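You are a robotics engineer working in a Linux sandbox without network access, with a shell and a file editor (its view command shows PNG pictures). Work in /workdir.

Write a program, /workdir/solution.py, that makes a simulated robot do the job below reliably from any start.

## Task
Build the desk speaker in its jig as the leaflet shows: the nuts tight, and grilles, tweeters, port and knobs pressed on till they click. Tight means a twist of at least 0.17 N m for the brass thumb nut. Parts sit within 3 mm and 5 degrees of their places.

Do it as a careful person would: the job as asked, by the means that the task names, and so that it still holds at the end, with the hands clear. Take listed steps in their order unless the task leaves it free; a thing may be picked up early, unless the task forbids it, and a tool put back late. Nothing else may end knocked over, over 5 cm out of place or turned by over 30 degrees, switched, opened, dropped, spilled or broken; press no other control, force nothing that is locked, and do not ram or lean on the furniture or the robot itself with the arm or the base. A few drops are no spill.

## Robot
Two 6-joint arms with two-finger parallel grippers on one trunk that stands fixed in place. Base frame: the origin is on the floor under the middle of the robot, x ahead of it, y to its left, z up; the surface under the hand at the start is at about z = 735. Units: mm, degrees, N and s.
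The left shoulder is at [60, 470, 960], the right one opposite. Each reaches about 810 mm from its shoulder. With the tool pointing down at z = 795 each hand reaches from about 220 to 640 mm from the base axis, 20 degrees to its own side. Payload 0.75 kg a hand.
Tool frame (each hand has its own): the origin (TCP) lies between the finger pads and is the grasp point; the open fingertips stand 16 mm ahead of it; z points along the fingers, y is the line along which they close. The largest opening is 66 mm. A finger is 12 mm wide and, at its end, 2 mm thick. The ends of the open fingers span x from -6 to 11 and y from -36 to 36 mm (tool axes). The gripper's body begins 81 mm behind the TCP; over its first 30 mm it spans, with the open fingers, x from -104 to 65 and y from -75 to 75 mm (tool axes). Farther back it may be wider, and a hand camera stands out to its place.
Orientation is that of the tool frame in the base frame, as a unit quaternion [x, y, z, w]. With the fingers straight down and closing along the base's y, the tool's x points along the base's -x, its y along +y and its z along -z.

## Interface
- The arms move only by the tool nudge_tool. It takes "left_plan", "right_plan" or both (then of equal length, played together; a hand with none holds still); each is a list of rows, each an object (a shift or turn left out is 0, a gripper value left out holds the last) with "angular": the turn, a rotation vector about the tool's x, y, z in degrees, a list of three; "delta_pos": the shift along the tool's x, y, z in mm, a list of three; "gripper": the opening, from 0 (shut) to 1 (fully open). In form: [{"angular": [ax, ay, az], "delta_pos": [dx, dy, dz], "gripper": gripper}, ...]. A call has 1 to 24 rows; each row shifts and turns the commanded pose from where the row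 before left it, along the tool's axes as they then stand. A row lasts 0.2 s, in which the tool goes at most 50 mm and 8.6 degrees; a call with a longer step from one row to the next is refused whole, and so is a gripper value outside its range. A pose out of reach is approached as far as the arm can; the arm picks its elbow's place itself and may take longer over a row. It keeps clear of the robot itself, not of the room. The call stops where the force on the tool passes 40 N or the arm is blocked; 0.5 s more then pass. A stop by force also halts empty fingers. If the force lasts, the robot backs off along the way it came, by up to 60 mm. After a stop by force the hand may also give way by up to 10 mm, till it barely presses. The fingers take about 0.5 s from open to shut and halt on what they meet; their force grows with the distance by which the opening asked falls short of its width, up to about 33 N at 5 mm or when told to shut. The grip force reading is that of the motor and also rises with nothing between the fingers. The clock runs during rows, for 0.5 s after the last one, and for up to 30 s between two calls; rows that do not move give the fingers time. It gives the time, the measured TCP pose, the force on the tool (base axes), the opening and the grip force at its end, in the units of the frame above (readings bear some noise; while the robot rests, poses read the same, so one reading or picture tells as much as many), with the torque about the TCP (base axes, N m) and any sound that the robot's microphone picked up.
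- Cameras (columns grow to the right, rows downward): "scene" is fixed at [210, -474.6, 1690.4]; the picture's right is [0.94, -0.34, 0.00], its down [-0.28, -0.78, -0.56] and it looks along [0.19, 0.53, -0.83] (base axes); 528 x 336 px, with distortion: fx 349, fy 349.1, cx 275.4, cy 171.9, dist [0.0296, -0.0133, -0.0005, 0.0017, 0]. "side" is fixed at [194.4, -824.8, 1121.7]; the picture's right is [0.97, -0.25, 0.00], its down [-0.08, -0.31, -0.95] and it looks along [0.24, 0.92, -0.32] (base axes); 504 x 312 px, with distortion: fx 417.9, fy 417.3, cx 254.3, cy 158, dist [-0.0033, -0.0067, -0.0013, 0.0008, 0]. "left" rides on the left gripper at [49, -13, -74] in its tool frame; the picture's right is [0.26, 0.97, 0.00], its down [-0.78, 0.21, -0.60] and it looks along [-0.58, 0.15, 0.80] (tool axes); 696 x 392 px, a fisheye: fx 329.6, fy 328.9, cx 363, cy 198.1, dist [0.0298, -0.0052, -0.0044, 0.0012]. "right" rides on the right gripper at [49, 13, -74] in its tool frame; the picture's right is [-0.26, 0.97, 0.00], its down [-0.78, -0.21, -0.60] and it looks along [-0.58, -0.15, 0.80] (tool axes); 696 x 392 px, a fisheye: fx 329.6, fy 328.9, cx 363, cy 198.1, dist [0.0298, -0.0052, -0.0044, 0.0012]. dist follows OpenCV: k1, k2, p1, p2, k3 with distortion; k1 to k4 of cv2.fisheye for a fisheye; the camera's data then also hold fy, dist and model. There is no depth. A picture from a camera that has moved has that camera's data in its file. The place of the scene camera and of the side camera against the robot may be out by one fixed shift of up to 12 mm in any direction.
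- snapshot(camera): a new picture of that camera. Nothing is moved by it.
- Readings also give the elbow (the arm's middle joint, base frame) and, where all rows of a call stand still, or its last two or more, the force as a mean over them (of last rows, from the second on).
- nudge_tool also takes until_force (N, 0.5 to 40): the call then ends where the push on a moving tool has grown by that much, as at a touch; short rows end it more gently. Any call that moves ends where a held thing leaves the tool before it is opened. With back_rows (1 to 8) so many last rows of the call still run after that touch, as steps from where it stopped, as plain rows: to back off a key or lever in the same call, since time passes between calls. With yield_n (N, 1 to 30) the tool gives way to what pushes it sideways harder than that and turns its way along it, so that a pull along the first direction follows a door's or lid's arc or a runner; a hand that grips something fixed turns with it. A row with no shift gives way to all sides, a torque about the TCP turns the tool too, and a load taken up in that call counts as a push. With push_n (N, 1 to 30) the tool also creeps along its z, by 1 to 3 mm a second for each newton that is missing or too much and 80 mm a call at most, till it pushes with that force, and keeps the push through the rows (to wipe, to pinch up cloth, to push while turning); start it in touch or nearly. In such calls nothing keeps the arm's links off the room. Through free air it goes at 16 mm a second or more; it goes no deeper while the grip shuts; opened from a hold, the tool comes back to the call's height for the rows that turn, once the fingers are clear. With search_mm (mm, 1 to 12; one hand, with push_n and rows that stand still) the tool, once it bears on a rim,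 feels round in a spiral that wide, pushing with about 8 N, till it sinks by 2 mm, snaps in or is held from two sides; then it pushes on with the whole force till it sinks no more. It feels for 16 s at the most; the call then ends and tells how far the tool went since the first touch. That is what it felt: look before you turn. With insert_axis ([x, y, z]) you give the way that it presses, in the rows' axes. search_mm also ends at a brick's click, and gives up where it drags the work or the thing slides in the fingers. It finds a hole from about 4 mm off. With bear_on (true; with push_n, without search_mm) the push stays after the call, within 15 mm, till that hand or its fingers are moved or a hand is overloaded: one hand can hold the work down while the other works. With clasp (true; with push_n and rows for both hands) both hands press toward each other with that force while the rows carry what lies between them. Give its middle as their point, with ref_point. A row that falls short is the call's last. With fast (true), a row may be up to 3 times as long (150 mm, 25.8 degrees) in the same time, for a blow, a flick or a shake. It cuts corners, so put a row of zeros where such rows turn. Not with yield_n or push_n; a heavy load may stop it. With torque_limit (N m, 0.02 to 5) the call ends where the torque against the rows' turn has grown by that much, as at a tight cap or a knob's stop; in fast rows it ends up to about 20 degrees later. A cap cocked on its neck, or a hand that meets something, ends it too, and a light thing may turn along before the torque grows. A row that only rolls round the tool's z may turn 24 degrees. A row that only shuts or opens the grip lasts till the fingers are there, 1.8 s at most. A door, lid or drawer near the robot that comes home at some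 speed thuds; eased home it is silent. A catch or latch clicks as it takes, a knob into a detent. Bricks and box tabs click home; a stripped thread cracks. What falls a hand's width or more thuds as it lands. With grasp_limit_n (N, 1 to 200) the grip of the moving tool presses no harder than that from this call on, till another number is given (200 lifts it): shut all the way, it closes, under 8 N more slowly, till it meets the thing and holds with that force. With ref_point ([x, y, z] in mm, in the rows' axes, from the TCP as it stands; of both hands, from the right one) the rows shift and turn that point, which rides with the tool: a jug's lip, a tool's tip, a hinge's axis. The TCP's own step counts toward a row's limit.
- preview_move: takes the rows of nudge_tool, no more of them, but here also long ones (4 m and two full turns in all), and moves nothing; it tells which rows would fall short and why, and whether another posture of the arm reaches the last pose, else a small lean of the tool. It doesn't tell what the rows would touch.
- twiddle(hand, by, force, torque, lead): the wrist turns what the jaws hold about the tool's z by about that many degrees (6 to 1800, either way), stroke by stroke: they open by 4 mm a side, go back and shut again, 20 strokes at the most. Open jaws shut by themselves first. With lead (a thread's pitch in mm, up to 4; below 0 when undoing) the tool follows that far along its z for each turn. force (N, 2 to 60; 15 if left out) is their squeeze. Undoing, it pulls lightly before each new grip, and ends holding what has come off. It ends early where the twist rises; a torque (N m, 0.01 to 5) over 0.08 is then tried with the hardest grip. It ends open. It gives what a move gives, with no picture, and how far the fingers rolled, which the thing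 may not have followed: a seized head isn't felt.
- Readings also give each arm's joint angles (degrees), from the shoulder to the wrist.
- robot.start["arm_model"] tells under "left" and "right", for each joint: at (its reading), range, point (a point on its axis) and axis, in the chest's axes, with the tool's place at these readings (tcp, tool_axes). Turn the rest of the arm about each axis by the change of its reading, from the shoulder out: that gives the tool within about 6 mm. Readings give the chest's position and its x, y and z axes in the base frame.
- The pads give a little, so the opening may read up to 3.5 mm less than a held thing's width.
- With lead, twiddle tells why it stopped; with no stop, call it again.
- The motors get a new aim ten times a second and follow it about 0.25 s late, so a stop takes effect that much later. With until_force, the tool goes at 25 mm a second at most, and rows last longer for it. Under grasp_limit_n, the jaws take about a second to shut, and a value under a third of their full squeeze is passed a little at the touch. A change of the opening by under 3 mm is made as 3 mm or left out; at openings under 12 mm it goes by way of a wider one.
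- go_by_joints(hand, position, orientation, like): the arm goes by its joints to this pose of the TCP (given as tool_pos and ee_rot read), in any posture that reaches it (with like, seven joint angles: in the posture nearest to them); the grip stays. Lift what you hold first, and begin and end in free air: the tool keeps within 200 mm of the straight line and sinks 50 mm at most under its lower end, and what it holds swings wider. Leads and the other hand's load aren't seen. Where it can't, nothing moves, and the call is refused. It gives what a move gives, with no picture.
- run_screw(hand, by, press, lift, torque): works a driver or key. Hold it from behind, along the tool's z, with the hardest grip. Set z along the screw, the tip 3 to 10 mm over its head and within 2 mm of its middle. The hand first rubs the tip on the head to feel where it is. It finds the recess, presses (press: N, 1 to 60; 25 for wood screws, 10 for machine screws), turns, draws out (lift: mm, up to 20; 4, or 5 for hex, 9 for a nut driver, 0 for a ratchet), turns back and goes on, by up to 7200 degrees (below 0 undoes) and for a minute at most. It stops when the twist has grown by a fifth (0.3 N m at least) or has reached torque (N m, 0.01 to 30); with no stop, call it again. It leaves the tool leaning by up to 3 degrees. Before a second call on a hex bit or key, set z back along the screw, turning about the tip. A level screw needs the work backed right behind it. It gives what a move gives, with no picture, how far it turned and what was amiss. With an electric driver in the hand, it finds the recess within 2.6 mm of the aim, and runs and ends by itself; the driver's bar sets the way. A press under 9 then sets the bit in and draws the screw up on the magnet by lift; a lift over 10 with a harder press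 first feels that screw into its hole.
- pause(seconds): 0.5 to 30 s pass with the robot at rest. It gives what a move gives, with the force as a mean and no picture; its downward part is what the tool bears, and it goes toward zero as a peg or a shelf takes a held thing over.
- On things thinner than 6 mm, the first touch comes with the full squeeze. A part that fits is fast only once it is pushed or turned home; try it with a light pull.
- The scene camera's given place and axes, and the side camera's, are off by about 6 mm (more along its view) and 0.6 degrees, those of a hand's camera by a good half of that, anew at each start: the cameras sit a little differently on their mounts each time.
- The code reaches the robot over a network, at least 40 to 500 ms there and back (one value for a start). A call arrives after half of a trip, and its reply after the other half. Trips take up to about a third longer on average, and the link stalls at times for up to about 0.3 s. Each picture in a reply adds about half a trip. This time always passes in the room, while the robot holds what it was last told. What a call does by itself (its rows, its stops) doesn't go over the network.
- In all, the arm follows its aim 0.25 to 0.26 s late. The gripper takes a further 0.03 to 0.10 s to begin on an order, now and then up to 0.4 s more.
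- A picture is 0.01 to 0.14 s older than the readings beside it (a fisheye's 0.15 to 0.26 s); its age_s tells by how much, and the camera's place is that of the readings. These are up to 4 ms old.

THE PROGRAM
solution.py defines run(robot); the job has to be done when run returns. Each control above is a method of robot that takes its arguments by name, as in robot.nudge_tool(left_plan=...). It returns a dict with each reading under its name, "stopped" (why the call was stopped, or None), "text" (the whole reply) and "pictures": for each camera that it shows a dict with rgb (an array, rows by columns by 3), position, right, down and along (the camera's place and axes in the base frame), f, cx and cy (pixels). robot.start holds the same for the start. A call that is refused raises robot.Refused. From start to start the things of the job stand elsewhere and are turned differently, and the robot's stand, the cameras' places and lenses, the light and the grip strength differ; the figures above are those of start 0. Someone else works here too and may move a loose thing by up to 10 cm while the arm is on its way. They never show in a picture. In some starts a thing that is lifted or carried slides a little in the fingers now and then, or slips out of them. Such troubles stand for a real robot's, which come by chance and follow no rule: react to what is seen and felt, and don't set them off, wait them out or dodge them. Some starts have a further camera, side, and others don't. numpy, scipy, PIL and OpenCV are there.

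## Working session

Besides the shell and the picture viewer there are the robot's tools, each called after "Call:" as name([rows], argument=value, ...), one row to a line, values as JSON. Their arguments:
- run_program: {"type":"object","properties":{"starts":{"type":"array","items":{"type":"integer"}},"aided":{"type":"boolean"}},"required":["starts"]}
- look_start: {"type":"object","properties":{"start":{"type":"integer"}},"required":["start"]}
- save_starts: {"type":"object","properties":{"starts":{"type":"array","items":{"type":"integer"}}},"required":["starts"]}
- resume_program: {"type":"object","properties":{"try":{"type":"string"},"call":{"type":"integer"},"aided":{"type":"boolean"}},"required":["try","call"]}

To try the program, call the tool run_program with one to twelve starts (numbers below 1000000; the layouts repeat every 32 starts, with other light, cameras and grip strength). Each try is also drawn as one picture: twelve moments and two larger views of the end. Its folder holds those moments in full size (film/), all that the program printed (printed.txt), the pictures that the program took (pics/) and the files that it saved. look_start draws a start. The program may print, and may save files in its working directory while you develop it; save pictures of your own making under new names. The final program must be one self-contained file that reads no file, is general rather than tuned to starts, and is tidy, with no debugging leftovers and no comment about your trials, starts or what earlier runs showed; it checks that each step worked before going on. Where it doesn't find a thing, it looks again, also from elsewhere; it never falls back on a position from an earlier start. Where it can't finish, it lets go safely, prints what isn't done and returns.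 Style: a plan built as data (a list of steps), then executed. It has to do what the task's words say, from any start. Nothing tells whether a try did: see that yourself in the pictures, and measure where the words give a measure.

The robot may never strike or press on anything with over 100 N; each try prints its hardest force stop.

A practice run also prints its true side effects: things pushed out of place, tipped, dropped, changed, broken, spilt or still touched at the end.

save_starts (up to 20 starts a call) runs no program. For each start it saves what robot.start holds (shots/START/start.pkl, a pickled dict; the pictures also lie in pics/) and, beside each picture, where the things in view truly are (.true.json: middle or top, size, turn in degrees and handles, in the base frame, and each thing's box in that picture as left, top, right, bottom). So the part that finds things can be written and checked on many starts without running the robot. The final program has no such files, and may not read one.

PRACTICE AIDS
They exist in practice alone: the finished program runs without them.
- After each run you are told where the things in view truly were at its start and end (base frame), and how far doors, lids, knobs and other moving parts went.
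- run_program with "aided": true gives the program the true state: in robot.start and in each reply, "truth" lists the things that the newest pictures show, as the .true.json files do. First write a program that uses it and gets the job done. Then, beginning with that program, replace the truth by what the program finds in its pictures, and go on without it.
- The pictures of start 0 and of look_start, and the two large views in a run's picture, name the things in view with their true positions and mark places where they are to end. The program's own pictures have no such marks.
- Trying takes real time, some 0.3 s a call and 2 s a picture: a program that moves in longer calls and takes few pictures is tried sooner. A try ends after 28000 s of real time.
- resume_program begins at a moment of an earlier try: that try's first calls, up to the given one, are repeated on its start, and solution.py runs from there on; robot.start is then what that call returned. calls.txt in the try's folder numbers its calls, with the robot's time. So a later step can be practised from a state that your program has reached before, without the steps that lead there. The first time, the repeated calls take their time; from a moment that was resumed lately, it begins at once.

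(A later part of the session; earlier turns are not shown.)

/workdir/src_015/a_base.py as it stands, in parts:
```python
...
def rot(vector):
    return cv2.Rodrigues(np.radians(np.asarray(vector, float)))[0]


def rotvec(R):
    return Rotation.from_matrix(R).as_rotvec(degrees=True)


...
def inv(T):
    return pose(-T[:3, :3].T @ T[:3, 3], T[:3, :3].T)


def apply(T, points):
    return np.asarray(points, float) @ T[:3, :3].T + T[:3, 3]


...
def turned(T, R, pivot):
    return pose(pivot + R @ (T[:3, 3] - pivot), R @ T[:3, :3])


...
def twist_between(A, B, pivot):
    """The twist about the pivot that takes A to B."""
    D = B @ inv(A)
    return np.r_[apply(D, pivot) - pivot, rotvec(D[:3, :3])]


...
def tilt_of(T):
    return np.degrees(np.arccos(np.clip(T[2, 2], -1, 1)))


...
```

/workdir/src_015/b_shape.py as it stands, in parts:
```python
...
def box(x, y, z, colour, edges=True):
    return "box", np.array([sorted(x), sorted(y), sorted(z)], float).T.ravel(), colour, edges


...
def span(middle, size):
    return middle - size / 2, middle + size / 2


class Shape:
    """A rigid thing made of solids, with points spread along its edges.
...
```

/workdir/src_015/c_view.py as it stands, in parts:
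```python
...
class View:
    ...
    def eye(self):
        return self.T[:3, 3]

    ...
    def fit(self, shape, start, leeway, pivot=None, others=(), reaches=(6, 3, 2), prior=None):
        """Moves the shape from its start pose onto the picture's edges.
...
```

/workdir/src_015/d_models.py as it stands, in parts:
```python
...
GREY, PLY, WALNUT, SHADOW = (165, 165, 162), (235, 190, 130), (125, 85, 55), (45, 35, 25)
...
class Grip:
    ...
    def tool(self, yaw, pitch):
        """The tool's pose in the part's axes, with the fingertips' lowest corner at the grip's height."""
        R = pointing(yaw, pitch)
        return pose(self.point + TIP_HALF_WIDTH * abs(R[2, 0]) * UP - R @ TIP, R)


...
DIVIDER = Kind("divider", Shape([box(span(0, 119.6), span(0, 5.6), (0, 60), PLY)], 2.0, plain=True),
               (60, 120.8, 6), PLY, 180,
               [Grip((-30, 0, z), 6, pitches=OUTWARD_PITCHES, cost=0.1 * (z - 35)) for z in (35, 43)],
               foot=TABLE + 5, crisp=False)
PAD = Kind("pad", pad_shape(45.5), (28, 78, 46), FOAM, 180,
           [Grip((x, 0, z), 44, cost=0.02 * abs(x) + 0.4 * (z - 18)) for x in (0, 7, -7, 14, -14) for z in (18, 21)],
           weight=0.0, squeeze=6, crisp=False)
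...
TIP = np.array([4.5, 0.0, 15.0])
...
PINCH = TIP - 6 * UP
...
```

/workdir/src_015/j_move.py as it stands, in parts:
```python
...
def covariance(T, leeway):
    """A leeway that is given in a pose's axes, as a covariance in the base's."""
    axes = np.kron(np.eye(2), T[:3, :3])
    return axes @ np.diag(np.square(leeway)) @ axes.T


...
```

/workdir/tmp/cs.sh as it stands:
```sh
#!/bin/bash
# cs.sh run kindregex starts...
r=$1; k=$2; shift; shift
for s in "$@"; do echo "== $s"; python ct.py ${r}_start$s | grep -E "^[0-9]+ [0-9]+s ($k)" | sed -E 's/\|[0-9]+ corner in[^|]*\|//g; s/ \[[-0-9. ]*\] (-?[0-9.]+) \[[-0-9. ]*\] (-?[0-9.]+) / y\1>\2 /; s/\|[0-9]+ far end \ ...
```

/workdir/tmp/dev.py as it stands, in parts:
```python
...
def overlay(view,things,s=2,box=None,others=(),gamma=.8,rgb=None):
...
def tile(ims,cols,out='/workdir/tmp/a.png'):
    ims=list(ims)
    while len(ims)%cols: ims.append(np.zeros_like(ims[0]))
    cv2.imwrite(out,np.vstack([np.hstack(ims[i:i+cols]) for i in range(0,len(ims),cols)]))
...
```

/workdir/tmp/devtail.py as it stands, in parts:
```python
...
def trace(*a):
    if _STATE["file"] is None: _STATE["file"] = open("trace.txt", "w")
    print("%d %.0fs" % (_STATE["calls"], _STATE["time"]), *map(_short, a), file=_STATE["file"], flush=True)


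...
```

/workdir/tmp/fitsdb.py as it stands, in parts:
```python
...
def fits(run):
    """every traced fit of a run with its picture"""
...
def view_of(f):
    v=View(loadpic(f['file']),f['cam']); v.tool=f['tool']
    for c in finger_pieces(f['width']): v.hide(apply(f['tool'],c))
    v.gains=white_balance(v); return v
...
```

```bash
cd /workdir/tmp; cat > t20.py <<'E'
from fitsdb import *
from scipy.optimize import brentq
D=[]
for s in (16,21,18,27,12,4,7,10,26,25,19,24):
    run=f'015_start{s}'; L=pickle.load(open(f'/workdir/runs/{run}/log.pkl','rb')); n=0; last=None; truth={}
    for e in L:
        if 'name' in e:
            n+=1
            if 'reply' in e and e['reply'].get('truth'): truth[n]=e['reply']['truth']
    legs=[(int(l.split()[0]),float(l.split()[7])) for l in open(f'/workdir/runs/{run}/trace.txt') if ' LEG ' in l]
    for f in fits(run):
        if f['fit']=='held' and f['name']=='divider':
            T=f['poses'][0]; mid=apply(T,DIVIDER.middle)
            t=min([t for t in truth[f['call']] if 'divider' in t['name']],key=lambda t:np.linalg.norm(np.array(t['centre'])-mid))
            ext=t['foot_top_z'][1]-t['foot_top_z'][0]
            if ext<66 or np.linalg.norm(np.array(t['centre'])-mid)>20: continue
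            tilt=brentq(lambda a:120.8*np.sin(np.radians(a))+60*np.cos(np.radians(a))-ext,0,45)
            pitch=[p for c,p in legs if c<=f['call']][-1]
            G=inv(T)@f['tool']; G0=DIVIDER.grips[0].tool(0,pitch)
            D.append(dict(f,tilt=tilt,centre=np.array(t['centre']),pitch=pitch,G0=G0,G=G,leg=[c for c,p in legs if c<=f['call']][-1]))
pickle.dump(D,open('div.pkl','wb')); print(len(D))
E
python t20.py; cat > t21.py <<'E'
from fitsdb import *
D=pickle.load(open('div.pkl','rb')); V=[view_of(f) for f in D]
def test(shape,lee,verbose=False,starts=(0,-4,4,-8,8,-12,12)):
    E=[]
    for f,v in zip(D,V):
        T=v.tool@inv(f['G0']); pads=apply(v.tool,PINCH); C=covariance(T,lee)
        fs=[v.fit(shape,turned(T,rot(a*T[:3,1]),pads),C,pads,(),(12,8,5,3,2),T) for a in starts]
        b=max(fs,key=lambda x:x.share); tw=np.kron(np.eye(2),T[:3,:3]).T@twist_between(T,b.T,pads)
        e=np.degrees(np.arcsin(b.T[2,0]))-f['tilt']; E.append((e,b.share,(f['centre']-apply(b.T,DIVIDER.middle))[2],*tw))
        if verbose: print(f['run'][9:],f['call'],f['pitch'],'true %.1f err %.1f share %.2f dz %.1f'%(f['tilt'],*E[-1][:3]),tw.round(1))
    E=np.array(E); print(lee,'tilt err mean %.2f sd %.2f max %.1f share %.2f'%(E[:,0].mean(),E[:,0].std(),abs(E[:,0]).max(),E[:,1].mean()),'mean',E[:,2:].mean(0),'sd',E[:,2:].std(0))
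if __name__=='__main__':
    test(DIVIDER.shape,[3,.5,.3,.4,8,.4],True)
E
python t21.py | awk 'NR%2==1'
```

```text
110
16 73 20.0 true 8.4 err -0.7 share 0.69 dz 1.5 [-0.3  0.3 -0.  -0.4  0.4 -0.3]
16 90 20.0 true 8.4 err -0.5 share 0.64 dz 2.1 [-0.3  0.1  0.  -0.2  0.2 -0.1]
16 149 20.0 true 5.8 err 0.9 share 0.65 dz -1.5 [-0.9  0.1 -0.  -0.5  1.3 -0.2]
16 165 20.0 true 4.4 err 0.5 share 0.68 dz -0.8 [-1.5 -0.4 -0.   0.   3.3 -0.1]
16 181 20.0 true 9.4 err -0.4 share 0.67 dz -0.0 [-1.2 -0.2 -0.1 -0.1 -0.7 -0.1]
16 203 20.0 true 9.4 err -1.8 share 0.67 dz 0.3 [ 0.8  0.5 -0.  -0.9  1.4 -0.3]
16 236 20.0 true 8.4 err -0.2 share 0.65 dz -1.2 [-0.2 -0.3 -0.  -0.2 -0.  -0.1]
16 240 20.0 true 10.0 err -1.0 share 0.67 dz -1.4 [-0.2 -0.3 -0.  -0.2 -0.  -0. ]
16 276 20.0 true 8.9 err 1.1 share 0.61 dz -2.7 [-0.4 -0.1 -0.  -0.4 -1.8 -0.2]
21 76 20.0 true 7.9 err 0.4 share 0.70 dz -0.0 [ 0.  -0.1 -0.1 -0.1 -0.4 -0.4]
21 136 20.0 true 8.4 err -0.4 share 0.89 dz 3.4 [ 2.1  0.4 -0.1 -0.4  0.1 -0.8]
18 140 24.0 true 8.9 err -0.1 share 0.87 dz 4.3 [ 3.9 -0.2 -0.   0.  -0.7  0.2]
18 173 8.0 true 7.9 err -0.5 share 0.88 dz 3.8 [-0.6  0.6 -0.  -0.5  0.5 -0.4]
27 133 40.0 true 9.4 err 0.3 share 0.77 dz -5.7 [-2.2 -0.3 -0.1 -0.6 -1.6 -0.3]
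12 91 16.0 true 7.4 err -0.0 share 0.88 dz 2.1 [-0.8  0.3 -0.1 -0.3  0.5 -0.4]
4 100 16.0 true 8.4 err 0.1 share 0.65 dz -0.6 [-3.2  0.2  0.  -0.4 -0.4 -0.1]
4 117 16.0 true 7.9 err -1.6 share 0.68 dz 1.2 [-1.9  0.6  0.  -1.   1.6 -0.2]
4 163 0.0 true 3.4 err 0.4 share 0.63 dz -3.1 [-1.9 -0.2 -0.  -0.4  4.2 -0.1]
4 178 0.0 true 8.4 err -0.3 share 0.63 dz -1.9 [-1.7 -0.1 -0.  -0.5  0.  -0.1]
4 182 0.0 true 8.9 err -0.2 share 0.59 dz -2.2 [-1.7 -0.2 -0.  -0.4  0.1 -0.1]
4 217 0.0 true 7.9 err -0.4 share 0.62 dz -2.1 [-1.7 -0.1 -0.  -0.4  0.5 -0.1]
7 92 0.0 true 9.4 err 0.0 share 0.79 dz 0.3 [-2.4  0.1 -0.1 -0.4  3.8 -0.4]
7 109 0.0 true 8.4 err 0.2 share 0.71 dz -0.1 [-2.5  0.1 -0.  -0.5  0.4 -0.5]
7 134 0.0 true 8.4 err 0.0 share 0.74 dz 0.9 [-2.4  0.1 -0.1 -0.4  0.6 -0.6]
7 169 0.0 true 7.9 err -0.2 share 0.88 dz 0.5 [-2.3  0.1 -0.1 -0.4  0.5 -0.6]
7 191 0.0 true 8.9 err -0.2 share 0.83 dz -0.7 [-1.3  0.  -0.1 -0.4  0.1 -0.5]
7 219 0.0 true 8.9 err -0.4 share 0.91 dz 2.7 [-1.7  0.5 -0.1 -0.6  4.5 -0.3]
10 72 0.0 true 8.4 err -0.8 share 0.65 dz 0.7 [-2.9  0.3  0.1 -0.9  0.6 -0. ]
10 89 0.0 true 7.9 err -0.1 share 0.75 dz 0.6 [-2.5  0.3  0.  -0.7  0.4 -0.3]
10 119 0.0 true 9.4 err -0.5 share 0.60 dz -0.3 [-1.2  0.1 -0.  -0.6  0.2 -0.3]
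26 89 28.0 true 7.4 err -3.5 share 0.71 dz -3.7 [-4.2 -0.6 -0.3  0.1  4.3 -0.2]
25 74 28.0 true 3.4 err 1.2 share 0.56 dz -8.5 [-1.2 -0.7 -0.  -0.6  3.4 -0.2]
25 91 28.0 true 8.4 err -2.2 share 0.70 dz -5.0 [-3.2 -0.6 -0.1 -0.6  1.9 -0. ]
25 113 28.0 true 12.7 err -3.0 share 0.78 dz -4.1 [-4.  -0.7 -0.  -0.5  2.5  0.1]
25 147 28.0 true 5.3 err -3.0 share 0.84 dz -4.9 [-3.9 -0.7 -0.1 -0.4  5.6  0.1]
25 162 28.0 true 8.9 err 4.9 share 0.63 dz -9.3 [-0.2 -0.8 -0.1 -0.4 -5.8 -0.5]
25 166 28.0 true 12.7 err -4.7 share 0.76 dz -2.7 [-1.7 -0.4 -0.  -0.8  3.7  0.1]
25 182 28.0 true 11.6 err -1.3 share 0.63 dz -5.4 [ 1.4 -0.6 -0.  -0.4  0.8 -0. ]
25 198 28.0 true 8.9 err 3.4 share 0.55 dz -8.4 [-2.  -0.7 -0.  -0.5 -4.1 -0.5]
25 262 28.0 true 7.9 err -4.4 share 0.82 dz -3.4 [-3.5 -0.5 -0.1 -0.5  4.5  0.3]
25 283 28.0 true 11.6 err -4.8 share 0.67 dz -3.6 [-1.3 -0.3 -0.  -0.9  0.8  0.1]
25 307 28.0 true 9.4 err -1.4 share 0.65 dz -5.0 [ -1.6  -0.6  -0.1  -0.3 -10.   -0.1]
25 323 28.0 true 17.8 err -4.0 share 0.65 dz -3.6 [ 0.3 -0.2 -0.  -0.9 -7.5 -0.2]
25 327 28.0 true 14.9 err -9.3 share 0.58 dz -0.3 [-4.1 -0.8 -0.1 -0.1 -2.   0.4]
25 344 28.0 true 10.5 err -2.3 share 0.67 dz -5.0 [-1.7 -0.6 -0.1 -0.5 -8.3 -0.2]
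25 383 24.0 true 7.9 err -0.6 share 0.66 dz 0.1 [-0.6 -0.2  0.  -0.3  0.9 -0.1]
25 400 24.0 true 8.9 err -0.8 share 0.66 dz 0.9 [-0.6 -0.2  0.  -0.2  0.2 -0.1]
25 417 24.0 true 8.4 err -0.7 share 0.67 dz 1.1 [-0.5 -0.2  0.  -0.2  0.4 -0.1]
25 440 24.0 true 10.0 err -0.1 share 0.64 dz 1.1 [-0.3 -0.1  0.  -0.2 -0.4 -0.1]
25 457 24.0 true 12.1 err -0.4 share 0.63 dz 1.2 [ 0.2 -0.1  0.  -0.1 -0.5 -0.3]
19 92 16.0 true 8.4 err 0.2 share 0.86 dz 1.8 [-0.2  0.2  0.  -0.8 -0.3 -0.4]
24 78 0.0 true 8.9 err -0.1 share 0.74 dz 1.5 [-0.1  0.2 -0.1 -0.4 -0.1 -0.6]
24 95 0.0 true 7.4 err -0.2 share 0.77 dz 1.3 [-0.5  0.1 -0.1 -0.3  0.4 -0.7]
24 112 0.0 true 7.9 err -0.0 share 0.75 dz 1.0 [-0.3  0.3 -0.  -0.6 -0.1 -0.3]
24 138 0.0 true 8.9 err -0.4 share 0.92 dz 3.5 [ 0.3  0.5 -0.  -0.5  0.3 -0.2]
[3, 0.5, 0.3, 0.4, 8, 0.4] tilt err mean -0.90 sd 1.84 max 9.3 share 0.72 mean [-0.82 -1.19 -0.1  -0.03 -0.42  0.19 -0.17] sd [2.94 1.5  0.37 0.05 0.27 3.   0.24]
```

```bash
cd /workdir/tmp; cat > t22.py <<'E'
from fitsdb import *
D=pickle.load(open('div.pkl','rb')); ims=[]
for run,call in (('015_start16',73),('015_start25',262),('015_start10',72),('015_start26',89)):
    f=[f for f in D if f['run']==run and f['call']==call][0]; v=view_of(f)
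    T=v.tool@inv(f['G0']); pads=apply(v.tool,PINCH)
    b=v.fit(DIVIDER.shape,T,covariance(T,[3,.5,.3,.4,1,.4]),pads,(),(8,5,3,2),T)
    ims.append(overlay(v,[(DIVIDER.shape,b.T)],2.6,(300,0,450,392)))
tile(ims,4)
E
python t22.py
```

```text
(no output)
```

View /workdir/tmp/a.png

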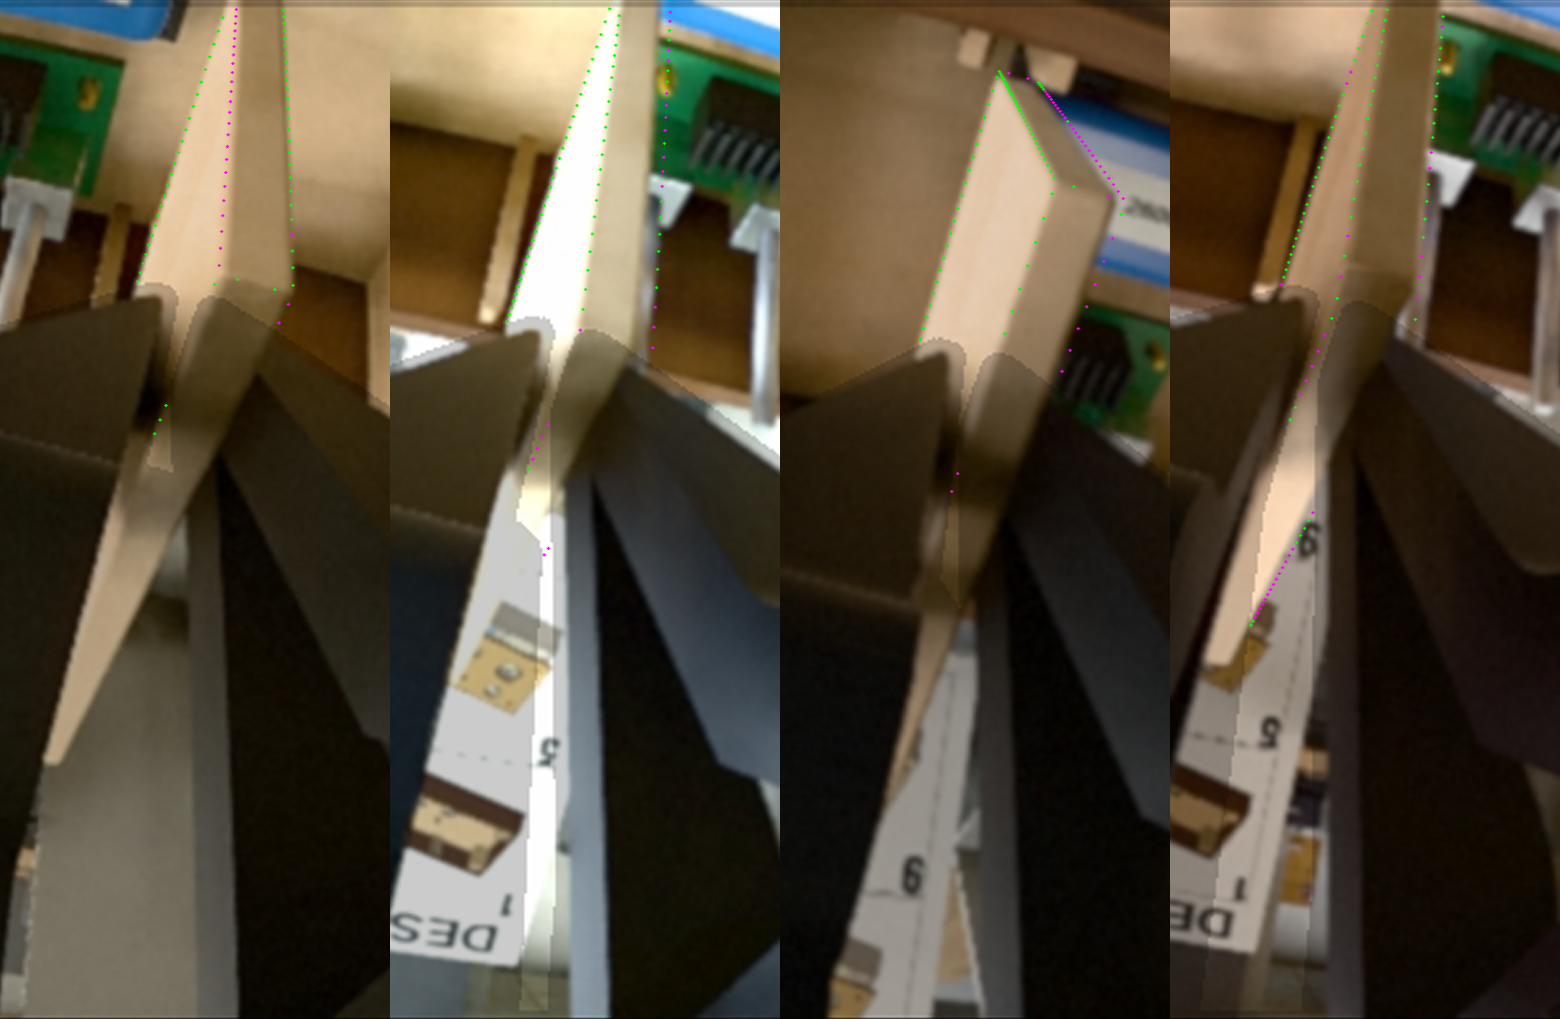

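```bash
cd /workdir/tmp; cat > t23.py <<'E'
from t21 import *
import t21
keep=[i for i,f in enumerate(D) if not (f['run'].endswith('25') and 100<f['call']<370 and f['call']!=262)][::2]
t21.D=[D[i] for i in keep]; t21.V=[V[i] for i in keep]
for th,ln,h in ((5.6,119.6,60),(5.2,119.6,60),(4.8,119.6,60),(4.4,119.6,60)):
    sh=Shape([box(span(0,ln),span(0,th),(0,h),PLY)],2.0,plain=True); print(th,end=' ')
    test(sh,[3,.5,4,.4,8,.4],starts=(0,-5,5))
for r in (0.5,0.8,1.2):
    class C(Cushion): ROUNDING=r
    sh=C(120.4,5.8,60,PLY); sh.plain=True; print('round',r,end=' '); test(sh,[3,.5,4,.4,8,.4],starts=(0,-5,5))
E
python t23.py
```

```text
5.6 [3, 0.5, 4, 0.4, 8, 0.4] tilt err mean -1.33 sd 0.86 max 3.8 share 0.92 mean [ 5.8   0.84  0.83 -5.69 -0.67  1.7  -0.48] sd [2.45 1.91 0.29 3.02 0.23 1.84 0.25]
5.2 [3, 0.5, 4, 0.4, 8, 0.4] tilt err mean -1.20 sd 1.10 max 3.0 share 0.92 mean [ 3.2  -0.67  0.24 -2.91 -0.56  1.57 -0.22] sd [2.22 1.22 0.26 2.51 0.23 1.84 0.15]
4.8 [3, 0.5, 4, 0.4, 8, 0.4] tilt err mean -0.80 sd 0.80 max 2.4 share 0.91 mean [-0.05 -2.36 -0.38  0.4  -0.37  1.17 -0.03] sd [2.29 1.04 0.33 3.12 0.17 1.74 0.08]
4.4 [3, 0.5, 4, 0.4, 8, 0.4] tilt err mean -0.41 sd 1.03 max 3.3 share 0.90 mean [-3.13 -3.98 -1.07  3.54 -0.11  0.78  0.12] sd [2.45 1.79 0.25 3.36 0.23 1.9  0.13]
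round 0.5 [3, 0.5, 4, 0.4, 8, 0.4] tilt err mean -1.35 sd 0.95 max 3.8 share 0.92 mean [ 5.11  0.87  0.76 -4.99 -0.63  1.72 -0.27] sd [2.45 1.88 0.28 3.11 0.24 1.89 0.24]
round 0.8 [3, 0.5, 4, 0.4, 8, 0.4] tilt err mean -1.41 sd 1.37 max 4.0 share 0.93 mean [ 3.87  0.05  0.52 -3.57 -0.55  1.78 -0.11] sd [2.9  1.59 0.29 3.28 0.22 1.92 0.14]
round 1.2 [3, 0.5, 4, 0.4, 8, 0.4] tilt err mean -0.52 sd 1.74 max 3.8 share 0.93 mean [ 1.81 -0.72  0.21 -1.88 -0.38  0.88 -0.1 ] sd [2.98 1.21 0.28 3.2  0.21 2.09 0.15]
```

```bash
cd /workdir/tmp; cat > t23.py <<'E'
from t21 import *
sh=Shape([box(span(0,120),span(0,4.9),(0,60),PLY)],2.0,plain=True)
test(sh,[3,.5,.5,.4,8,.4],True,starts=(0,-4,4,-9,9))
E
python t23.py | awk 'NR%2==1 || /mean/' | cut -c1-200
```

```text
16 73 20.0 true 8.4 err -2.5 share 0.95 dz 2.5 [-1.5 -0.1  0.1 -0.3  2.2  0.1]
16 90 20.0 true 8.4 err -2.0 share 0.91 dz 3.0 [-1.2 -0.   0.1 -0.5  1.7  0. ]
16 149 20.0 true 5.8 err -1.3 share 0.90 dz 0.1 [-2.1 -0.3 -0.2 -0.3  3.5 -0.1]
16 165 20.0 true 4.4 err -0.9 share 0.93 dz 0.3 [-2.3 -0.4 -0.2 -0.3  4.8 -0. ]
16 181 20.0 true 9.4 err -1.3 share 0.91 dz 0.9 [-2.1 -0.4 -0.3 -0.3  0.2 -0.1]
16 203 20.0 true 9.4 err -1.2 share 0.94 dz 0.6 [-1.8 -0.3 -0.3 -0.2  0.7 -0.1]
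16 236 20.0 true 8.4 err -0.5 share 0.92 dz -0.5 [-1.4 -0.5 -0.5 -0.3  0.2 -0.2]
16 240 20.0 true 10.0 err -0.9 share 0.95 dz -0.7 [-1.6 -0.6 -0.6 -0.2 -0.2 -0.1]
16 276 20.0 true 8.9 err -0.3 share 0.95 dz -1.2 [-1.4 -0.6 -0.5 -0.2 -0.4 -0.1]
21 76 20.0 true 7.9 err -1.5 share 0.83 dz 1.0 [-1.5 -0.3  0.2 -0.4  1.6 -0. ]
21 136 20.0 true 8.4 err -1.9 share 0.83 dz 4.3 [-0.6 -0.   0.3 -0.4  1.6  0.2]
18 140 24.0 true 8.9 err 2.9 share 0.65 dz 2.5 [ 1.8 -0.1  0.2  0.4 -3.7  0.4]
18 173 8.0 true 7.9 err -1.6 share 0.89 dz 4.2 [-1.4  0.2  0.3 -0.6  1.6  0.1]
27 133 40.0 true 9.4 err -8.4 share 0.87 dz -0.9 [-2.4 -0.5  0.5 -0.9  7.1  0.5]
12 91 16.0 true 7.4 err -2.5 share 0.75 dz 3.4 [-2.2  0.   0.2 -0.5  2.9  0.2]
4 100 16.0 true 8.4 err -1.3 share 0.94 dz 0.4 [-3.6 -0.2 -0.2 -0.3  0.9  0. ]
4 117 16.0 true 7.9 err -1.0 share 0.94 dz 1.3 [-3.7 -0.2 -0.1 -0.3  1.1  0. ]
4 163 0.0 true 3.4 err -0.2 share 0.94 dz -2.3 [-1.7 -0.5 -0.5 -0.4  4.9 -0.1]
4 178 0.0 true 8.4 err -0.4 share 0.96 dz -1.6 [-1.4 -0.5 -0.3 -0.5  0.2 -0.2]
4 182 0.0 true 8.9 err -0.2 share 0.94 dz -2.0 [-1.4 -0.5 -0.2 -0.4  0.2 -0.2]
4 217 0.0 true 7.9 err -0.6 share 0.95 dz -1.8 [-1.4 -0.5 -0.3 -0.4  0.7 -0.1]
7 92 0.0 true 9.4 err -0.7 share 0.87 dz 0.6 [-2.6 -0.2 -0.  -0.5  4.5 -0.2]
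7 109 0.0 true 8.4 err -0.2 share 0.91 dz 0.0 [-2.5 -0.2  0.1 -0.6  0.8 -0.2]
7 134 0.0 true 8.4 err -0.2 share 0.92 dz 0.8 [-2.4 -0.1  0.1 -0.6  0.8 -0.1]
7 169 0.0 true 7.9 err -0.3 share 0.93 dz 0.4 [-2.4 -0.1  0.1 -0.6  0.6 -0.1]
7 191 0.0 true 8.9 err -0.5 share 0.95 dz -0.6 [-1.5 -0.3  0.1 -0.5  0.3 -0.2]
7 219 0.0 true 8.9 err -0.9 share 0.89 dz 2.7 [-2.2  0.1  0.3 -0.6  5.  -0. ]
10 72 0.0 true 8.4 err -0.6 share 0.91 dz 0.7 [-2.5 -0.1 -0.1 -0.8  0.3 -0.3]
10 89 0.0 true 7.9 err -0.7 share 0.90 dz 1.1 [-2.5 -0.1 -0.2 -0.6  1.  -0.2]
10 119 0.0 true 9.4 err -0.7 share 0.94 dz -0.4 [-1.2 -0.2  0.2 -0.8  0.3 -0. ]
26 89 28.0 true 7.4 err 0.6 share 0.88 dz -5.5 [-7.8 -1.2 -0.5  0.4  0.1 -0.1]
25 74 28.0 true 3.4 err -2.7 share 0.81 dz -5.4 [-4.5 -1.  -0.4 -0.4  7.3  0.1]
25 91 28.0 true 8.4 err -3.8 share 0.77 dz -3.9 [-3.6 -1.  -0.1 -0.5  3.5  0.1]
25 113 28.0 true 12.7 err 0.4 share 0.75 dz -6.5 [-1.6 -0.9 -0.1 -0.7 -0.9 -0.2]
25 147 28.0 true 5.3 err -0.6 share 0.72 dz -6.3 [-4.6 -1.1 -0.  -0.4  3.3 -0. ]
25 162 28.0 true 8.9 err -3.1 share 0.82 dz -4.3 [-0.1 -0.6 -0.2 -0.9  2.2 -0.1]
25 166 28.0 true 12.7 err 0.3 share 0.78 dz -4.9 [-4.4 -1.4 -0.3  0.  -1.4 -0.1]
25 182 28.0 true 11.6 err -2.5 share 0.77 dz -4.2 [-0.3 -0.7 -0.2 -0.7  2.  -0. ]
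25 198 28.0 true 8.9 err -1.7 share 0.72 dz -5.5 [-0.7 -0.7 -0.1 -0.9  1.  -0.1]
25 262 28.0 true 7.9 err 1.5 share 0.79 dz -6.6 [-4.1 -1.2 -0.4 -0.1 -1.4 -0.2]
25 283 28.0 true 11.6 err 0.2 share 0.79 dz -5.9 [-3.7 -1.2 -0.4 -0.1 -4.2 -0.1]
25 307 28.0 true 9.4 err -5.0 share 0.70 dz -2.7 [ 1.3 -0.5 -0.1 -0.9 -6.4 -0.1]
25 323 28.0 true 17.8 err -2.5 share 0.77 dz -4.5 [ 1.4 -0.6 -0.2 -0.8 -9.1 -0.5]
25 327 28.0 true 14.9 err -2.8 share 0.86 dz -4.5 [ 1.3 -0.6 -0.2 -0.7 -8.5 -0.3]
25 344 28.0 true 10.5 err -3.0 share 0.80 dz -4.4 [ 2.2 -0.5 -0.2 -0.8 -7.6 -0.7]
25 383 24.0 true 7.9 err -0.1 share 0.90 dz 0.5 [-2.3 -0.5 -0.5 -0.3  0.4 -0.3]
25 400 24.0 true 8.9 err -0.3 share 0.91 dz 1.3 [-2.2 -0.5 -0.4 -0.2 -0.3 -0.4]
25 417 24.0 true 8.4 err -0.4 share 0.92 dz 1.6 [-2.2 -0.4 -0.4 -0.2  0.1 -0.2]
25 440 24.0 true 10.0 err -0.8 share 0.91 dz 2.1 [-1.6 -0.3 -0.4 -0.3  0.4 -0.3]
25 457 24.0 true 12.1 err -0.9 share 0.92 dz 2.3 [-1.8 -0.4 -0.4 -0.2  0.  -0.3]
19 92 16.0 true 8.4 err -0.7 share 0.93 dz 2.0 [-0.9 -0.2  0.4 -0.7  0.6 -0.1]
24 78 0.0 true 8.9 err -1.1 share 0.91 dz 2.0 [-0.7 -0.   0.1 -0.5  0.9 -0. ]
24 95 0.0 true 7.4 err -1.1 share 0.89 dz 1.7 [-0.8 -0.   0.  -0.5  1.3  0. ]
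24 112 0.0 true 7.9 err -1.2 share 0.92 dz 1.6 [-0.6  0.   0.1 -0.6  1.1 -0. ]
24 138 0.0 true 8.9 err -1.1 share 0.88 dz 3.7 [-0.2  0.1  0.2 -0.5  1.   0. ]
[3, 0.5, 0.5, 0.4, 8, 0.4] tilt err mean -1.06 sd 1.50 max 8.4 share 0.87 mean [-0.56 -1.66 -0.4  -0.11 -0.42  0.36 -0.09] sd [3.16 1.52 0.36 0.26 0.31 3.21 0.22]
```

```bash
cd /workdir/tmp; cat > t24.py <<'E'
from fitsdb import *
D=[]
for s in (16,21,18,27,12,4,7,10,26,25,19,24):
    run=f'015_start{s}'; L=pickle.load(open(f'/workdir/runs/{run}/log.pkl','rb')); n=0; truth={}
    for e in L:
        if 'name' in e:
            n+=1
            if 'reply' in e and e['reply'].get('truth'): truth[n]=e['reply']['truth']
    lines=[l.split() for l in open(f'/workdir/runs/{run}/trace.txt')]
    legs=[(int(w[0]),w[3],w[5],float(w[7])) for w in lines if w[2]=='LEG']
    F=fits(run)
    for i,(c,kind,fin,pitch) in enumerate(legs):
        if kind!='pad' or fin!='bed_down': continue
        end=legs[i+1][0] if i+1<len(legs) else 1e9
        H=[f for f in F if c<f['call']<=end and f['fit']=='held']
        if not H: continue
        f=H[-1]; host=[g for g in F if g['call']==f['call'] and g['fit']=='host'][0]
        T=f['poses'][0]; mid=apply(T,PAD.middle); G=inv(T)@f['tool']; tip=apply(G,TIP)
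        t=min([t for t in truth[f['call']] if 'pad' in t['name']],key=lambda t:np.linalg.norm(np.array(t['centre'])-mid))
        ds=[u for u in truth[f['call']] if 'divider' in u['name'] and abs(u['centre'][2]-774)<2 and abs(u['centre'][1]-mid[1])<140]
        cab=host['poses'][0]
        d=min(ds,key=lambda u:abs(u['centre'][1]-mid[1])); dl=apply(inv(cab),d['centre']); off=dl-(0,np.sign(dl[1])*42,39.5)
        e=apply(inv(cab),t['centre'])-off-apply(inv(cab),mid)
        S=[g for g in F if f['call']<g['call']<=end and g['fit']=='seated']
        line=[w for w in lines if S and int(w[0])==S[0]['call'] and w[2]=='seated']
        print(s,f['call'],f['side'],pitch,'tip in part',tip.round(1),'tilt',t.get('tilt'),'%.1f'%tilt_of(T),'truth-est',e.round(1),'placed',' '.join(line[0][7:9]) if line else '')
        D.append(dict(f,first=H[0],err=e,pitch=pitch))
pickle.dump(D,open('pad.pkl','wb'))
E
python t24.py
```

```text
16 339 right 0.0 tip in part [ 5.6  0.1 15.1] tilt 4 4.3 truth-est [0.7 0.1 0.8] placed [1.00 -0.13
16 369 left 8.0 tip in part [-15.2   0.   18.5] tilt 4 4.1 truth-est [-0.  -0.2  0.8] placed [-1.64 1.17
21 176 right 0.0 tip in part [-6.1  0.2 18.1] tilt 4 4.4 truth-est [0.9 0.2 0.5] placed [0.41 0.44
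21 204 left 8.0 tip in part [-17.2   0.   18.8] tilt 4 3.7 truth-est [-1.   0.5  1.6] placed [-2.02 0.50
18 219 right 8.0 tip in part [-0.1  0.  19.6] tilt 4 3.7 truth-est [-0.1 -0.3  0.6] placed [-0.93 -0.38
18 245 left 0.0 tip in part [ 1.6 -0.1 17.3] tilt 4 4.0 truth-est [0.6 0.1 1.6] placed [0.01 -0.01
27 197 right 0.0 tip in part [-2.1  0.1 19.9] tilt 4 3.9 truth-est [0.4 0.1 1.2] placed [-0.55 -0.06
27 222 left 0.0 tip in part [-15.3  -0.1  16. ] tilt 4 4.0 truth-est [ 2.  -0.1  1.5] placed [-1.28 1.36
12 161 right 0.0 tip in part [-7.6  0.3 18.2] tilt 4 4.2 truth-est [ 0.3 -0.6  0.3] placed [-1.71 -2.04
12 202 left 0.0 tip in part [-0.6 -0.  16.3] tilt 4 3.9 truth-est [ 1.2 -0.2  1.4] placed [0.67 -0.32
4 263 right 0.0 tip in part [-5.3 -0.  14.9] tilt 5 4.7 truth-est [ 1.7 -0.4  0.1] placed [-0.97 0.59
4 289 left 0.0 tip in part [-14.8   0.   17.9] tilt 4 4.2 truth-est [ 1.5 -0.4  0.8] placed [0.29 0.74
7 279 right 16.0 tip in part [-11.3   0.7  22.2] tilt 4 4.6 truth-est [-0.2  0.3  1.3] placed [-0.66 0.65
7 308 left 0.0 tip in part [-1.2  0.  15.3] tilt 4 3.7 truth-est [ 0.3 -0.1  0.9] placed [0.60 -1.01
10 180 right 16.0 tip in part [-3.3 -0.1 14.6] tilt 4 4.8 truth-est [-0.7 -0.2 -0.4] placed [-1.14 1.26
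10 218 left 0.0 tip in part [-0.1 -0.1 17.9] tilt 4 4.1 truth-est [-0.8  0.3  1. ] placed [0.14 0.52
26 252 left 8.0 tip in part [-2.3 -0.1  5.1] tilt 4 4.0 truth-est [0.4 0.8 1.2] placed [0.59 1.03
25 516 right 16.0 tip in part [-0.1 -0.2 19.5] tilt 4 3.9 truth-est [ 2.1 -1.  -0.6] placed [-0.65 -0.41
25 543 left 0.0 tip in part [-13.    0.1  17.8] tilt 4 3.8 truth-est [-0.2  0.   1.3] placed [-1.33 0.89
19 198 right 24.0 tip in part [-4.3 -0.1 25.2] tilt 5 3.8 truth-est [-2.3 -0.3  2.4] placed [-2.13 -1.61
19 324 left 0.0 tip in part [-2.2 -0.  11.9] tilt 4 4.4 truth-est [ 0.5 -0.4  1.1] placed [-0.18 0.17
24 181 left 20.0 tip in part [-9.6 -0.6 21.5] tilt 5 4.0 truth-est [-2.  -0.6  2.9] placed [-4.20 -0.30
24 320 left 0.0 tip in part [-1.6 -0.  17.3] tilt 8 4.0 truth-est [0.6 0.4 1.7] placed [-0.10 0.90
```

```bash
cd /workdir/tmp; cat > t25.py <<'E'
from fitsdb import *
run,name,a,b=sys.argv[1],sys.argv[2],int(sys.argv[3]),int(sys.argv[4])
L=pickle.load(open(f'/workdir/runs/{run}/log.pkl','rb')); n=0
for e in L:
    if 'name' in e:
        n+=1
        if a<=n<=b and 'reply' in e and e['reply'].get('truth'): print(n,[(t['centre'],t.get('yaw'),t.get('tilt'),t.get('foot_top_z')) for t in e['reply']['truth'] if name in t['name']])
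    elif e.get('fit') in('held','seated') and a<=e['call']<=b: T=e['poses'][0]; print('    est',T[:3,3].round(1),rotvec(T[:3,:3]).round(1), 'tip in part',apply(inv(T)@e['tool'],TIP).round(1))
E
python t25.py 015_start26 baffle 269 345;  W=600 ./cs.sh 015 baffle 16 21 18 27 12 4 7 10 25 19 24
```

```text
269 [([460.0, 358.0, 759.0], -90.0, 0, [755.0, 764.0])]
    est [530.1 117.  744.2] [ 0.2 -0.2  0.5] tip in part [-30.8  -4.3  80. ]
270 [([460.0, 358.0, 759.0], -90.0, 0, [755.0, 764.0])]
271 [([460.0, 358.0, 759.0], -90.0, 0, [755.0, 764.0])]
272 [([460.0, 358.0, 759.0], -90.0, 0, [755.0, 764.0])]
273 [([460.0, 358.0, 759.0], -90.0, 0, [755.0, 764.0])]
274 [([460.0, 358.0, 759.0], -90.0, 0, [755.0, 764.0])]
275 [([460.0, 358.0, 759.0], -90.0, 0, [755.0, 764.0])]
276 [([459.0, 357.0, 760.0], -90.0, 0, [755.0, 765.0])]
277 [([459.0, 355.0, 776.0], -91.0, 7, [753.0, 798.0])]
278 [([460.0, 352.0, 859.0], -90.0, 7, [835.0, 883.0])]
279 [([565.0, 25.0, 859.0], -91.0, 8, [836.0, 883.0])]
280 [([567.0, 23.0, 836.0], -91.0, 5, [819.0, 853.0])]
281 [([567.0, 23.0, 836.0], -91.0, 5, [819.0, 853.0])]
    est [568.9  23.1 831.3] [-4.2 -1.8 -1.5] tip in part [-54.4  -3.9  -5.3]
282 [([541.0, 27.0, 834.0], -95.0, 4, [818.0, 851.0])]
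283 [([541.0, 27.0, 834.0], -95.0, 5, [818.0, 851.0])]
    est [543.1  26.9 829.5] [-3.6 -2.8 -5.1] tip in part [-54.5  -4.   -5. ]
284 [([540.0, 26.0, 832.0], -96.0, 4, [817.0, 847.0])]
285 [([540.0, 27.0, 832.0], -96.0, 4, [817.0, 847.0])]
    est [541.3  26.3 827.8] [-2.8 -2.9 -5.9] tip in part [-54.7  -4.2  -4.8]
286 [([540.0, 27.0, 832.0], -95.0, 4, [817.0, 847.0])]
287 [([540.0, 27.0, 832.0], -95.0, 4, [817.0, 847.0])]
    est [542.   27.  827.6] [-2.6 -2.9 -5.5] tip in part [-55.   -4.1  -4.7]
288 [([541.0, 28.0, 831.0], -95.0, 4, [818.0, 845.0])]
289 [([543.0, 28.0, 831.0], -94.0, 4, [817.0, 844.0])]
290 [([539.0, 29.0, 829.0], -96.0, 3, [817.0, 841.0])]
291 [([543.0, 30.0, 829.0], -94.0, 3, [817.0, 842.0])]
292 [([547.0, 27.0, 829.0], -92.0, 6, [813.0, 845.0])]
293 [([548.0, 27.0, 829.0], -92.0, 6, [812.0, 846.0])]
294 [([545.0, 28.0, 829.0], -93.0, 6, [813.0, 845.0])]
295 [([549.0, 27.0, 829.0], -91.0, 6, [812.0, 845.0])]
296 [([546.0, 29.0, 828.0], -93.0, 6, [812.0, 844.0])]
297 [([549.0, 28.0, 829.0], -92.0, 6, [812.0, 845.0])]
298 [([546.0, 29.0, 828.0], -93.0, 6, [812.0, 845.0])]
299 [([549.0, 26.0, 829.0], -91.0, 6, [812.0, 846.0])]
300 [([544.0, 28.0, 828.0], -94.0, 6, [812.0, 845.0])]
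301 [([550.0, 28.0, 829.0], -91.0, 6, [812.0, 846.0])]
302 [([544.0, 29.0, 828.0], -94.0, 6, [812.0, 844.0])]
303 [([551.0, 29.0, 829.0], -91.0, 6, [812.0, 846.0])]
304 [([546.0, 29.0, 829.0], -93.0, 6, [812.0, 845.0])]
305 [([548.0, 25.0, 849.0], -93.0, 7, [827.0, 870.0])]
306 [([548.0, 25.0, 849.0], -93.0, 7, [827.0, 870.0])]
    est [550.3  25.3 844.5] [-3.7 -6.4 -2.9] tip in part [-56.   -4.1  -3.6]
307 [([531.0, 28.0, 827.0], -90.0, 0, [822.0, 832.0])]
308 [([531.0, 28.0, 827.0], -90.0, 0, [822.0, 832.0])]
    est [532.2  28.9 822.6] [ 0.2  0.1 -0.2] tip in part [-56.1  -4.2  -3.3]
309 [([531.0, 28.0, 827.0], -90.0, 0, [822.0, 832.0])]
310 [([531.0, 28.0, 827.0], -90.0, 0, [822.0, 832.0])]
    est [532.5  28.5 822.2] [ 0.1 -0.4  0.1] tip in part [-56.1  -4.1  -3.3]
311 [([531.0, 27.0, 830.0], -90.0, 1, [824.0, 836.0])]
312 [([531.0, 27.0, 830.0], -90.0, 1, [824.0, 836.0])]
    est [532.1  27.3 825.2] [-0.3 -0.6 -0.4] tip in part [-56.1  -4.1  -3.2]
313 [([531.0, 27.0, 837.0], -90.0, 1, [830.0, 844.0])]
314 [([531.0, 27.0, 832.0], -89.0, 2, [825.0, 839.0])]
315 [([532.0, 27.0, 830.0], -89.0, 2, [823.0, 837.0])]
316 [([531.0, 28.0, 829.0], -89.0, 2, [822.0, 836.0])]
317 [([533.0, 27.0, 827.0], -88.0, 1, [822.0, 832.0])]
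318 [([533.0, 26.0, 826.0], -88.0, 0, [822.0, 831.0])]
319 [([533.0, 27.0, 829.0], -87.0, 0, [825.0, 834.0])]
320 [([534.0, 25.0, 826.0], -87.0, 0, [822.0, 831.0])]
321 [([533.0, 26.0, 826.0], -87.0, 0, [822.0, 831.0])]
322 [([534.0, 26.0, 826.0], -87.0, 0, [822.0, 831.0])]
323 [([530.0, 27.0, 829.0], -85.0, 0, [824.0, 835.0])]
324 [([533.0, 23.0, 828.0], -86.0, 1, [821.0, 834.0])]
325 [([530.0, 26.0, 827.0], -86.0, 0, [822.0, 831.0])]
326 [([536.0, 26.0, 828.0], -85.0, 2, [821.0, 836.0])]
327 [([533.0, 31.0, 828.0], -86.0, 2, [821.0, 835.0])]
328 [([536.0, 27.0, 828.0], -85.0, 2, [821.0, 836.0])]
329 [([532.0, 28.0, 828.0], -85.0, 2, [821.0, 836.0])]
330 [([527.0, 31.0, 829.0], -85.0, 0, [824.0, 835.0])]
331 [([527.0, 31.0, 829.0], -85.0, 0, [824.0, 835.0])]
    est [528.3  31.4 824.7] [ 0.6 -0.2  5.1] tip in part [-56.4  -1.9  -3.7]
332 [([522.0, 35.0, 860.0], -84.0, 1, [853.0, 866.0])]
333 [([460.0, 354.0, 860.0], -90.0, 1, [853.0, 867.0])]
334 [([460.0, 355.0, 777.0], -90.0, 1, [771.0, 783.0])]
335 [([460.0, 355.0, 777.0], -90.0, 1, [771.0, 783.0])]
    est [462.4 354.9 772.9] [-0.4  0.4 -0.1] tip in part [-56.3  -1.9  -3.5]
336 [([459.0, 356.0, 763.0], -90.0, 1, [757.0, 770.0])]
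337 [([459.0, 356.0, 759.0], -89.0, 0, [755.0, 764.0])]
338 [([459.0, 356.0, 759.0], -89.0, 0, [755.0, 764.0])]
339 [([460.0, 356.0, 759.0], -89.0, 0, [755.0, 764.0])]
340 [([460.0, 356.0, 759.0], -89.0, 0, [755.0, 764.0])]
341 [([460.0, 356.0, 759.0], -89.0, 0, [755.0, 764.0])]
342 [([460.0, 356.0, 759.0], -89.0, 0, [755.0, 764.0])]
343 [([460.0, 356.0, 759.0], -89.0, 0, [755.0, 764.0])]
344 [([460.0, 356.0, 759.0], -89.0, 0, [755.0, 764.0])]
345 [([460.0, 355.0, 759.0], -89.0, 0, [755.0, 764.0])]
== 16
401 778s baffle 6.9 lay_in left 36 0 y-90.4>-90.4 sight(q0.79 -5.0 4.0 -0.3 0.1) shut31.7 held(0.78 -0.3 0.6 0.8 2.3 -3.9 2.1) L L f21/23 f18/23 s23 s21 f16/21 s19 s16 f12/14 f9/10 f6/8 f3/6 seat(q0.68 -1.7 5.1 0.4 0.3 -0.4 0.5)
== 21
231 459s baffle 6.9 lay_in left 36 0 y-90.4>-90.4 sight(q0.76 0.8 0.3 -0.8 -0.2) shut30.1 held(0.63 -0.6 1.0 3.0 1.0 1.1 -0.4) L L f21/23 s20 f16/20 s20 s20 s15 f11/11 f7/7 f2/5 f0/3 seat(q0.77 1.7 -0.5 0 0.2 0 0.1)
== 18
259 506s baffle 4.9 lay_in left 24 0 y-90.2>-90.2 sight(q0.86 1.4 1.2 0.1 0) shut30.4 L L f21/20 f16/18 f14/18 s13 f9/10 f5/7 f3/6 seat(q0.78 1.2 -0.1 0.1 0.1 -0.1 0)
== 27
250 558s baffle 5.0 lay_in left 24 0 y-89.5>-89.6 sight(q0.90 -2.2 0 -0.3 -0.1) shut30.8 held(0.57 -0.2 1.5 3.4 -1.7 -5.2 5.2) L held(0.94 -1.0 0.1 -2.1 4.6 1.2 -1.7) L L f21/20 f15/19 s14 f10/9 f5/7 f2/6 seat(q0.83 0.9 -0.1 1.3 0.2 -0.5 0.4)
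== 12
214 422s baffle 3.9 lay_in left 16 0 y-90.4>-90.4 sight(q0.93 0.5 2.0 1.1 0) shut30.1 held(0.97 -1.3 1.3 0.3 1.6 -3.7 0.9) L L f21/22 f17/18 f14/18 s15 f10/12 f8/8 f4/5 f1/2 f-2/2 seat(q0.89 0.6 -0.4 0.6 0.2 -0.1 0.1)
== 4
304 568s baffle 2.9 lay_in left 8 0 y-90.1>-90.0 sight(q0.92 -0.3 -0.2 1.5 0) shut29.6 L L f21/22 f18/19 f15/20 s19 s19 s17 f12/14 f9/8 f3/5 f0/3 f-2/3 seat(q0.80 0.9 -1.3 1.6 -0.1 -0.4 0.1)
== 7
321 668s baffle 3.0 lay_in left 8 0 y-90.0>-90.0 sight(q0.92 0.3 1.8 1.1 0) shut29.5 L L f23/24 f19/22 s20 f15/17 f13/16 f9/11 f6/8 f3/5 f1/2 f-2/1 seat(q0.88 0.6 0.7 1.0 0.2 -0.1 0.1)
== 10
232 462s baffle 3.1 lay_in left 8 0 y-90.1>-90.2 sight(q0.91 2.2 -1.1 0.5 0) shut29.8 held(0.96 0.1 1.3 0.1 0.3 -0.2 2.0) L L f22/20 f15/15 f10/11 f7/7 f3/5 seat(q0.87 1.2 -2.3 1.3 -0.1 0 0)
== 25
600 1034s baffle 4.7 lay_in left 24 0 y-90.4>-90.1 sight(q0.60 -1.0 8.5 0.2 0.1) shut30.8 L L f20/21 f16/17 f13/13 f9/10 f5/7 f3/3 f-1/3 seat(q0.45 -0.8 2.8 0.7 0.2 0.2 0.1)
== 19
338 756s baffle 3.4 lay_in left 8 0 y-89.8>-89.8 sight(q0.87 1.7 3.3 0.9 3.6) shut30.2 L L f19/19 f14/12 f7/6 f2/3 f-1/4 seat(q0.85 2.6 2.3 0.6 0.1 -0.1 -0.1)
== 24
332 639s baffle 2.7 lay_in left 8 0 y-90.5>-90.5 sight(q0.94 -0.8 4.5 -0.5 0.1) shut29.2 L L f22/22 f18/19 f15/18 s19 s14 f10/10 f5/6 f1/2 f-2/2 seat(q0.90 -1.9 2.0 0.8 -0.1 -0.1 0.4)
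```

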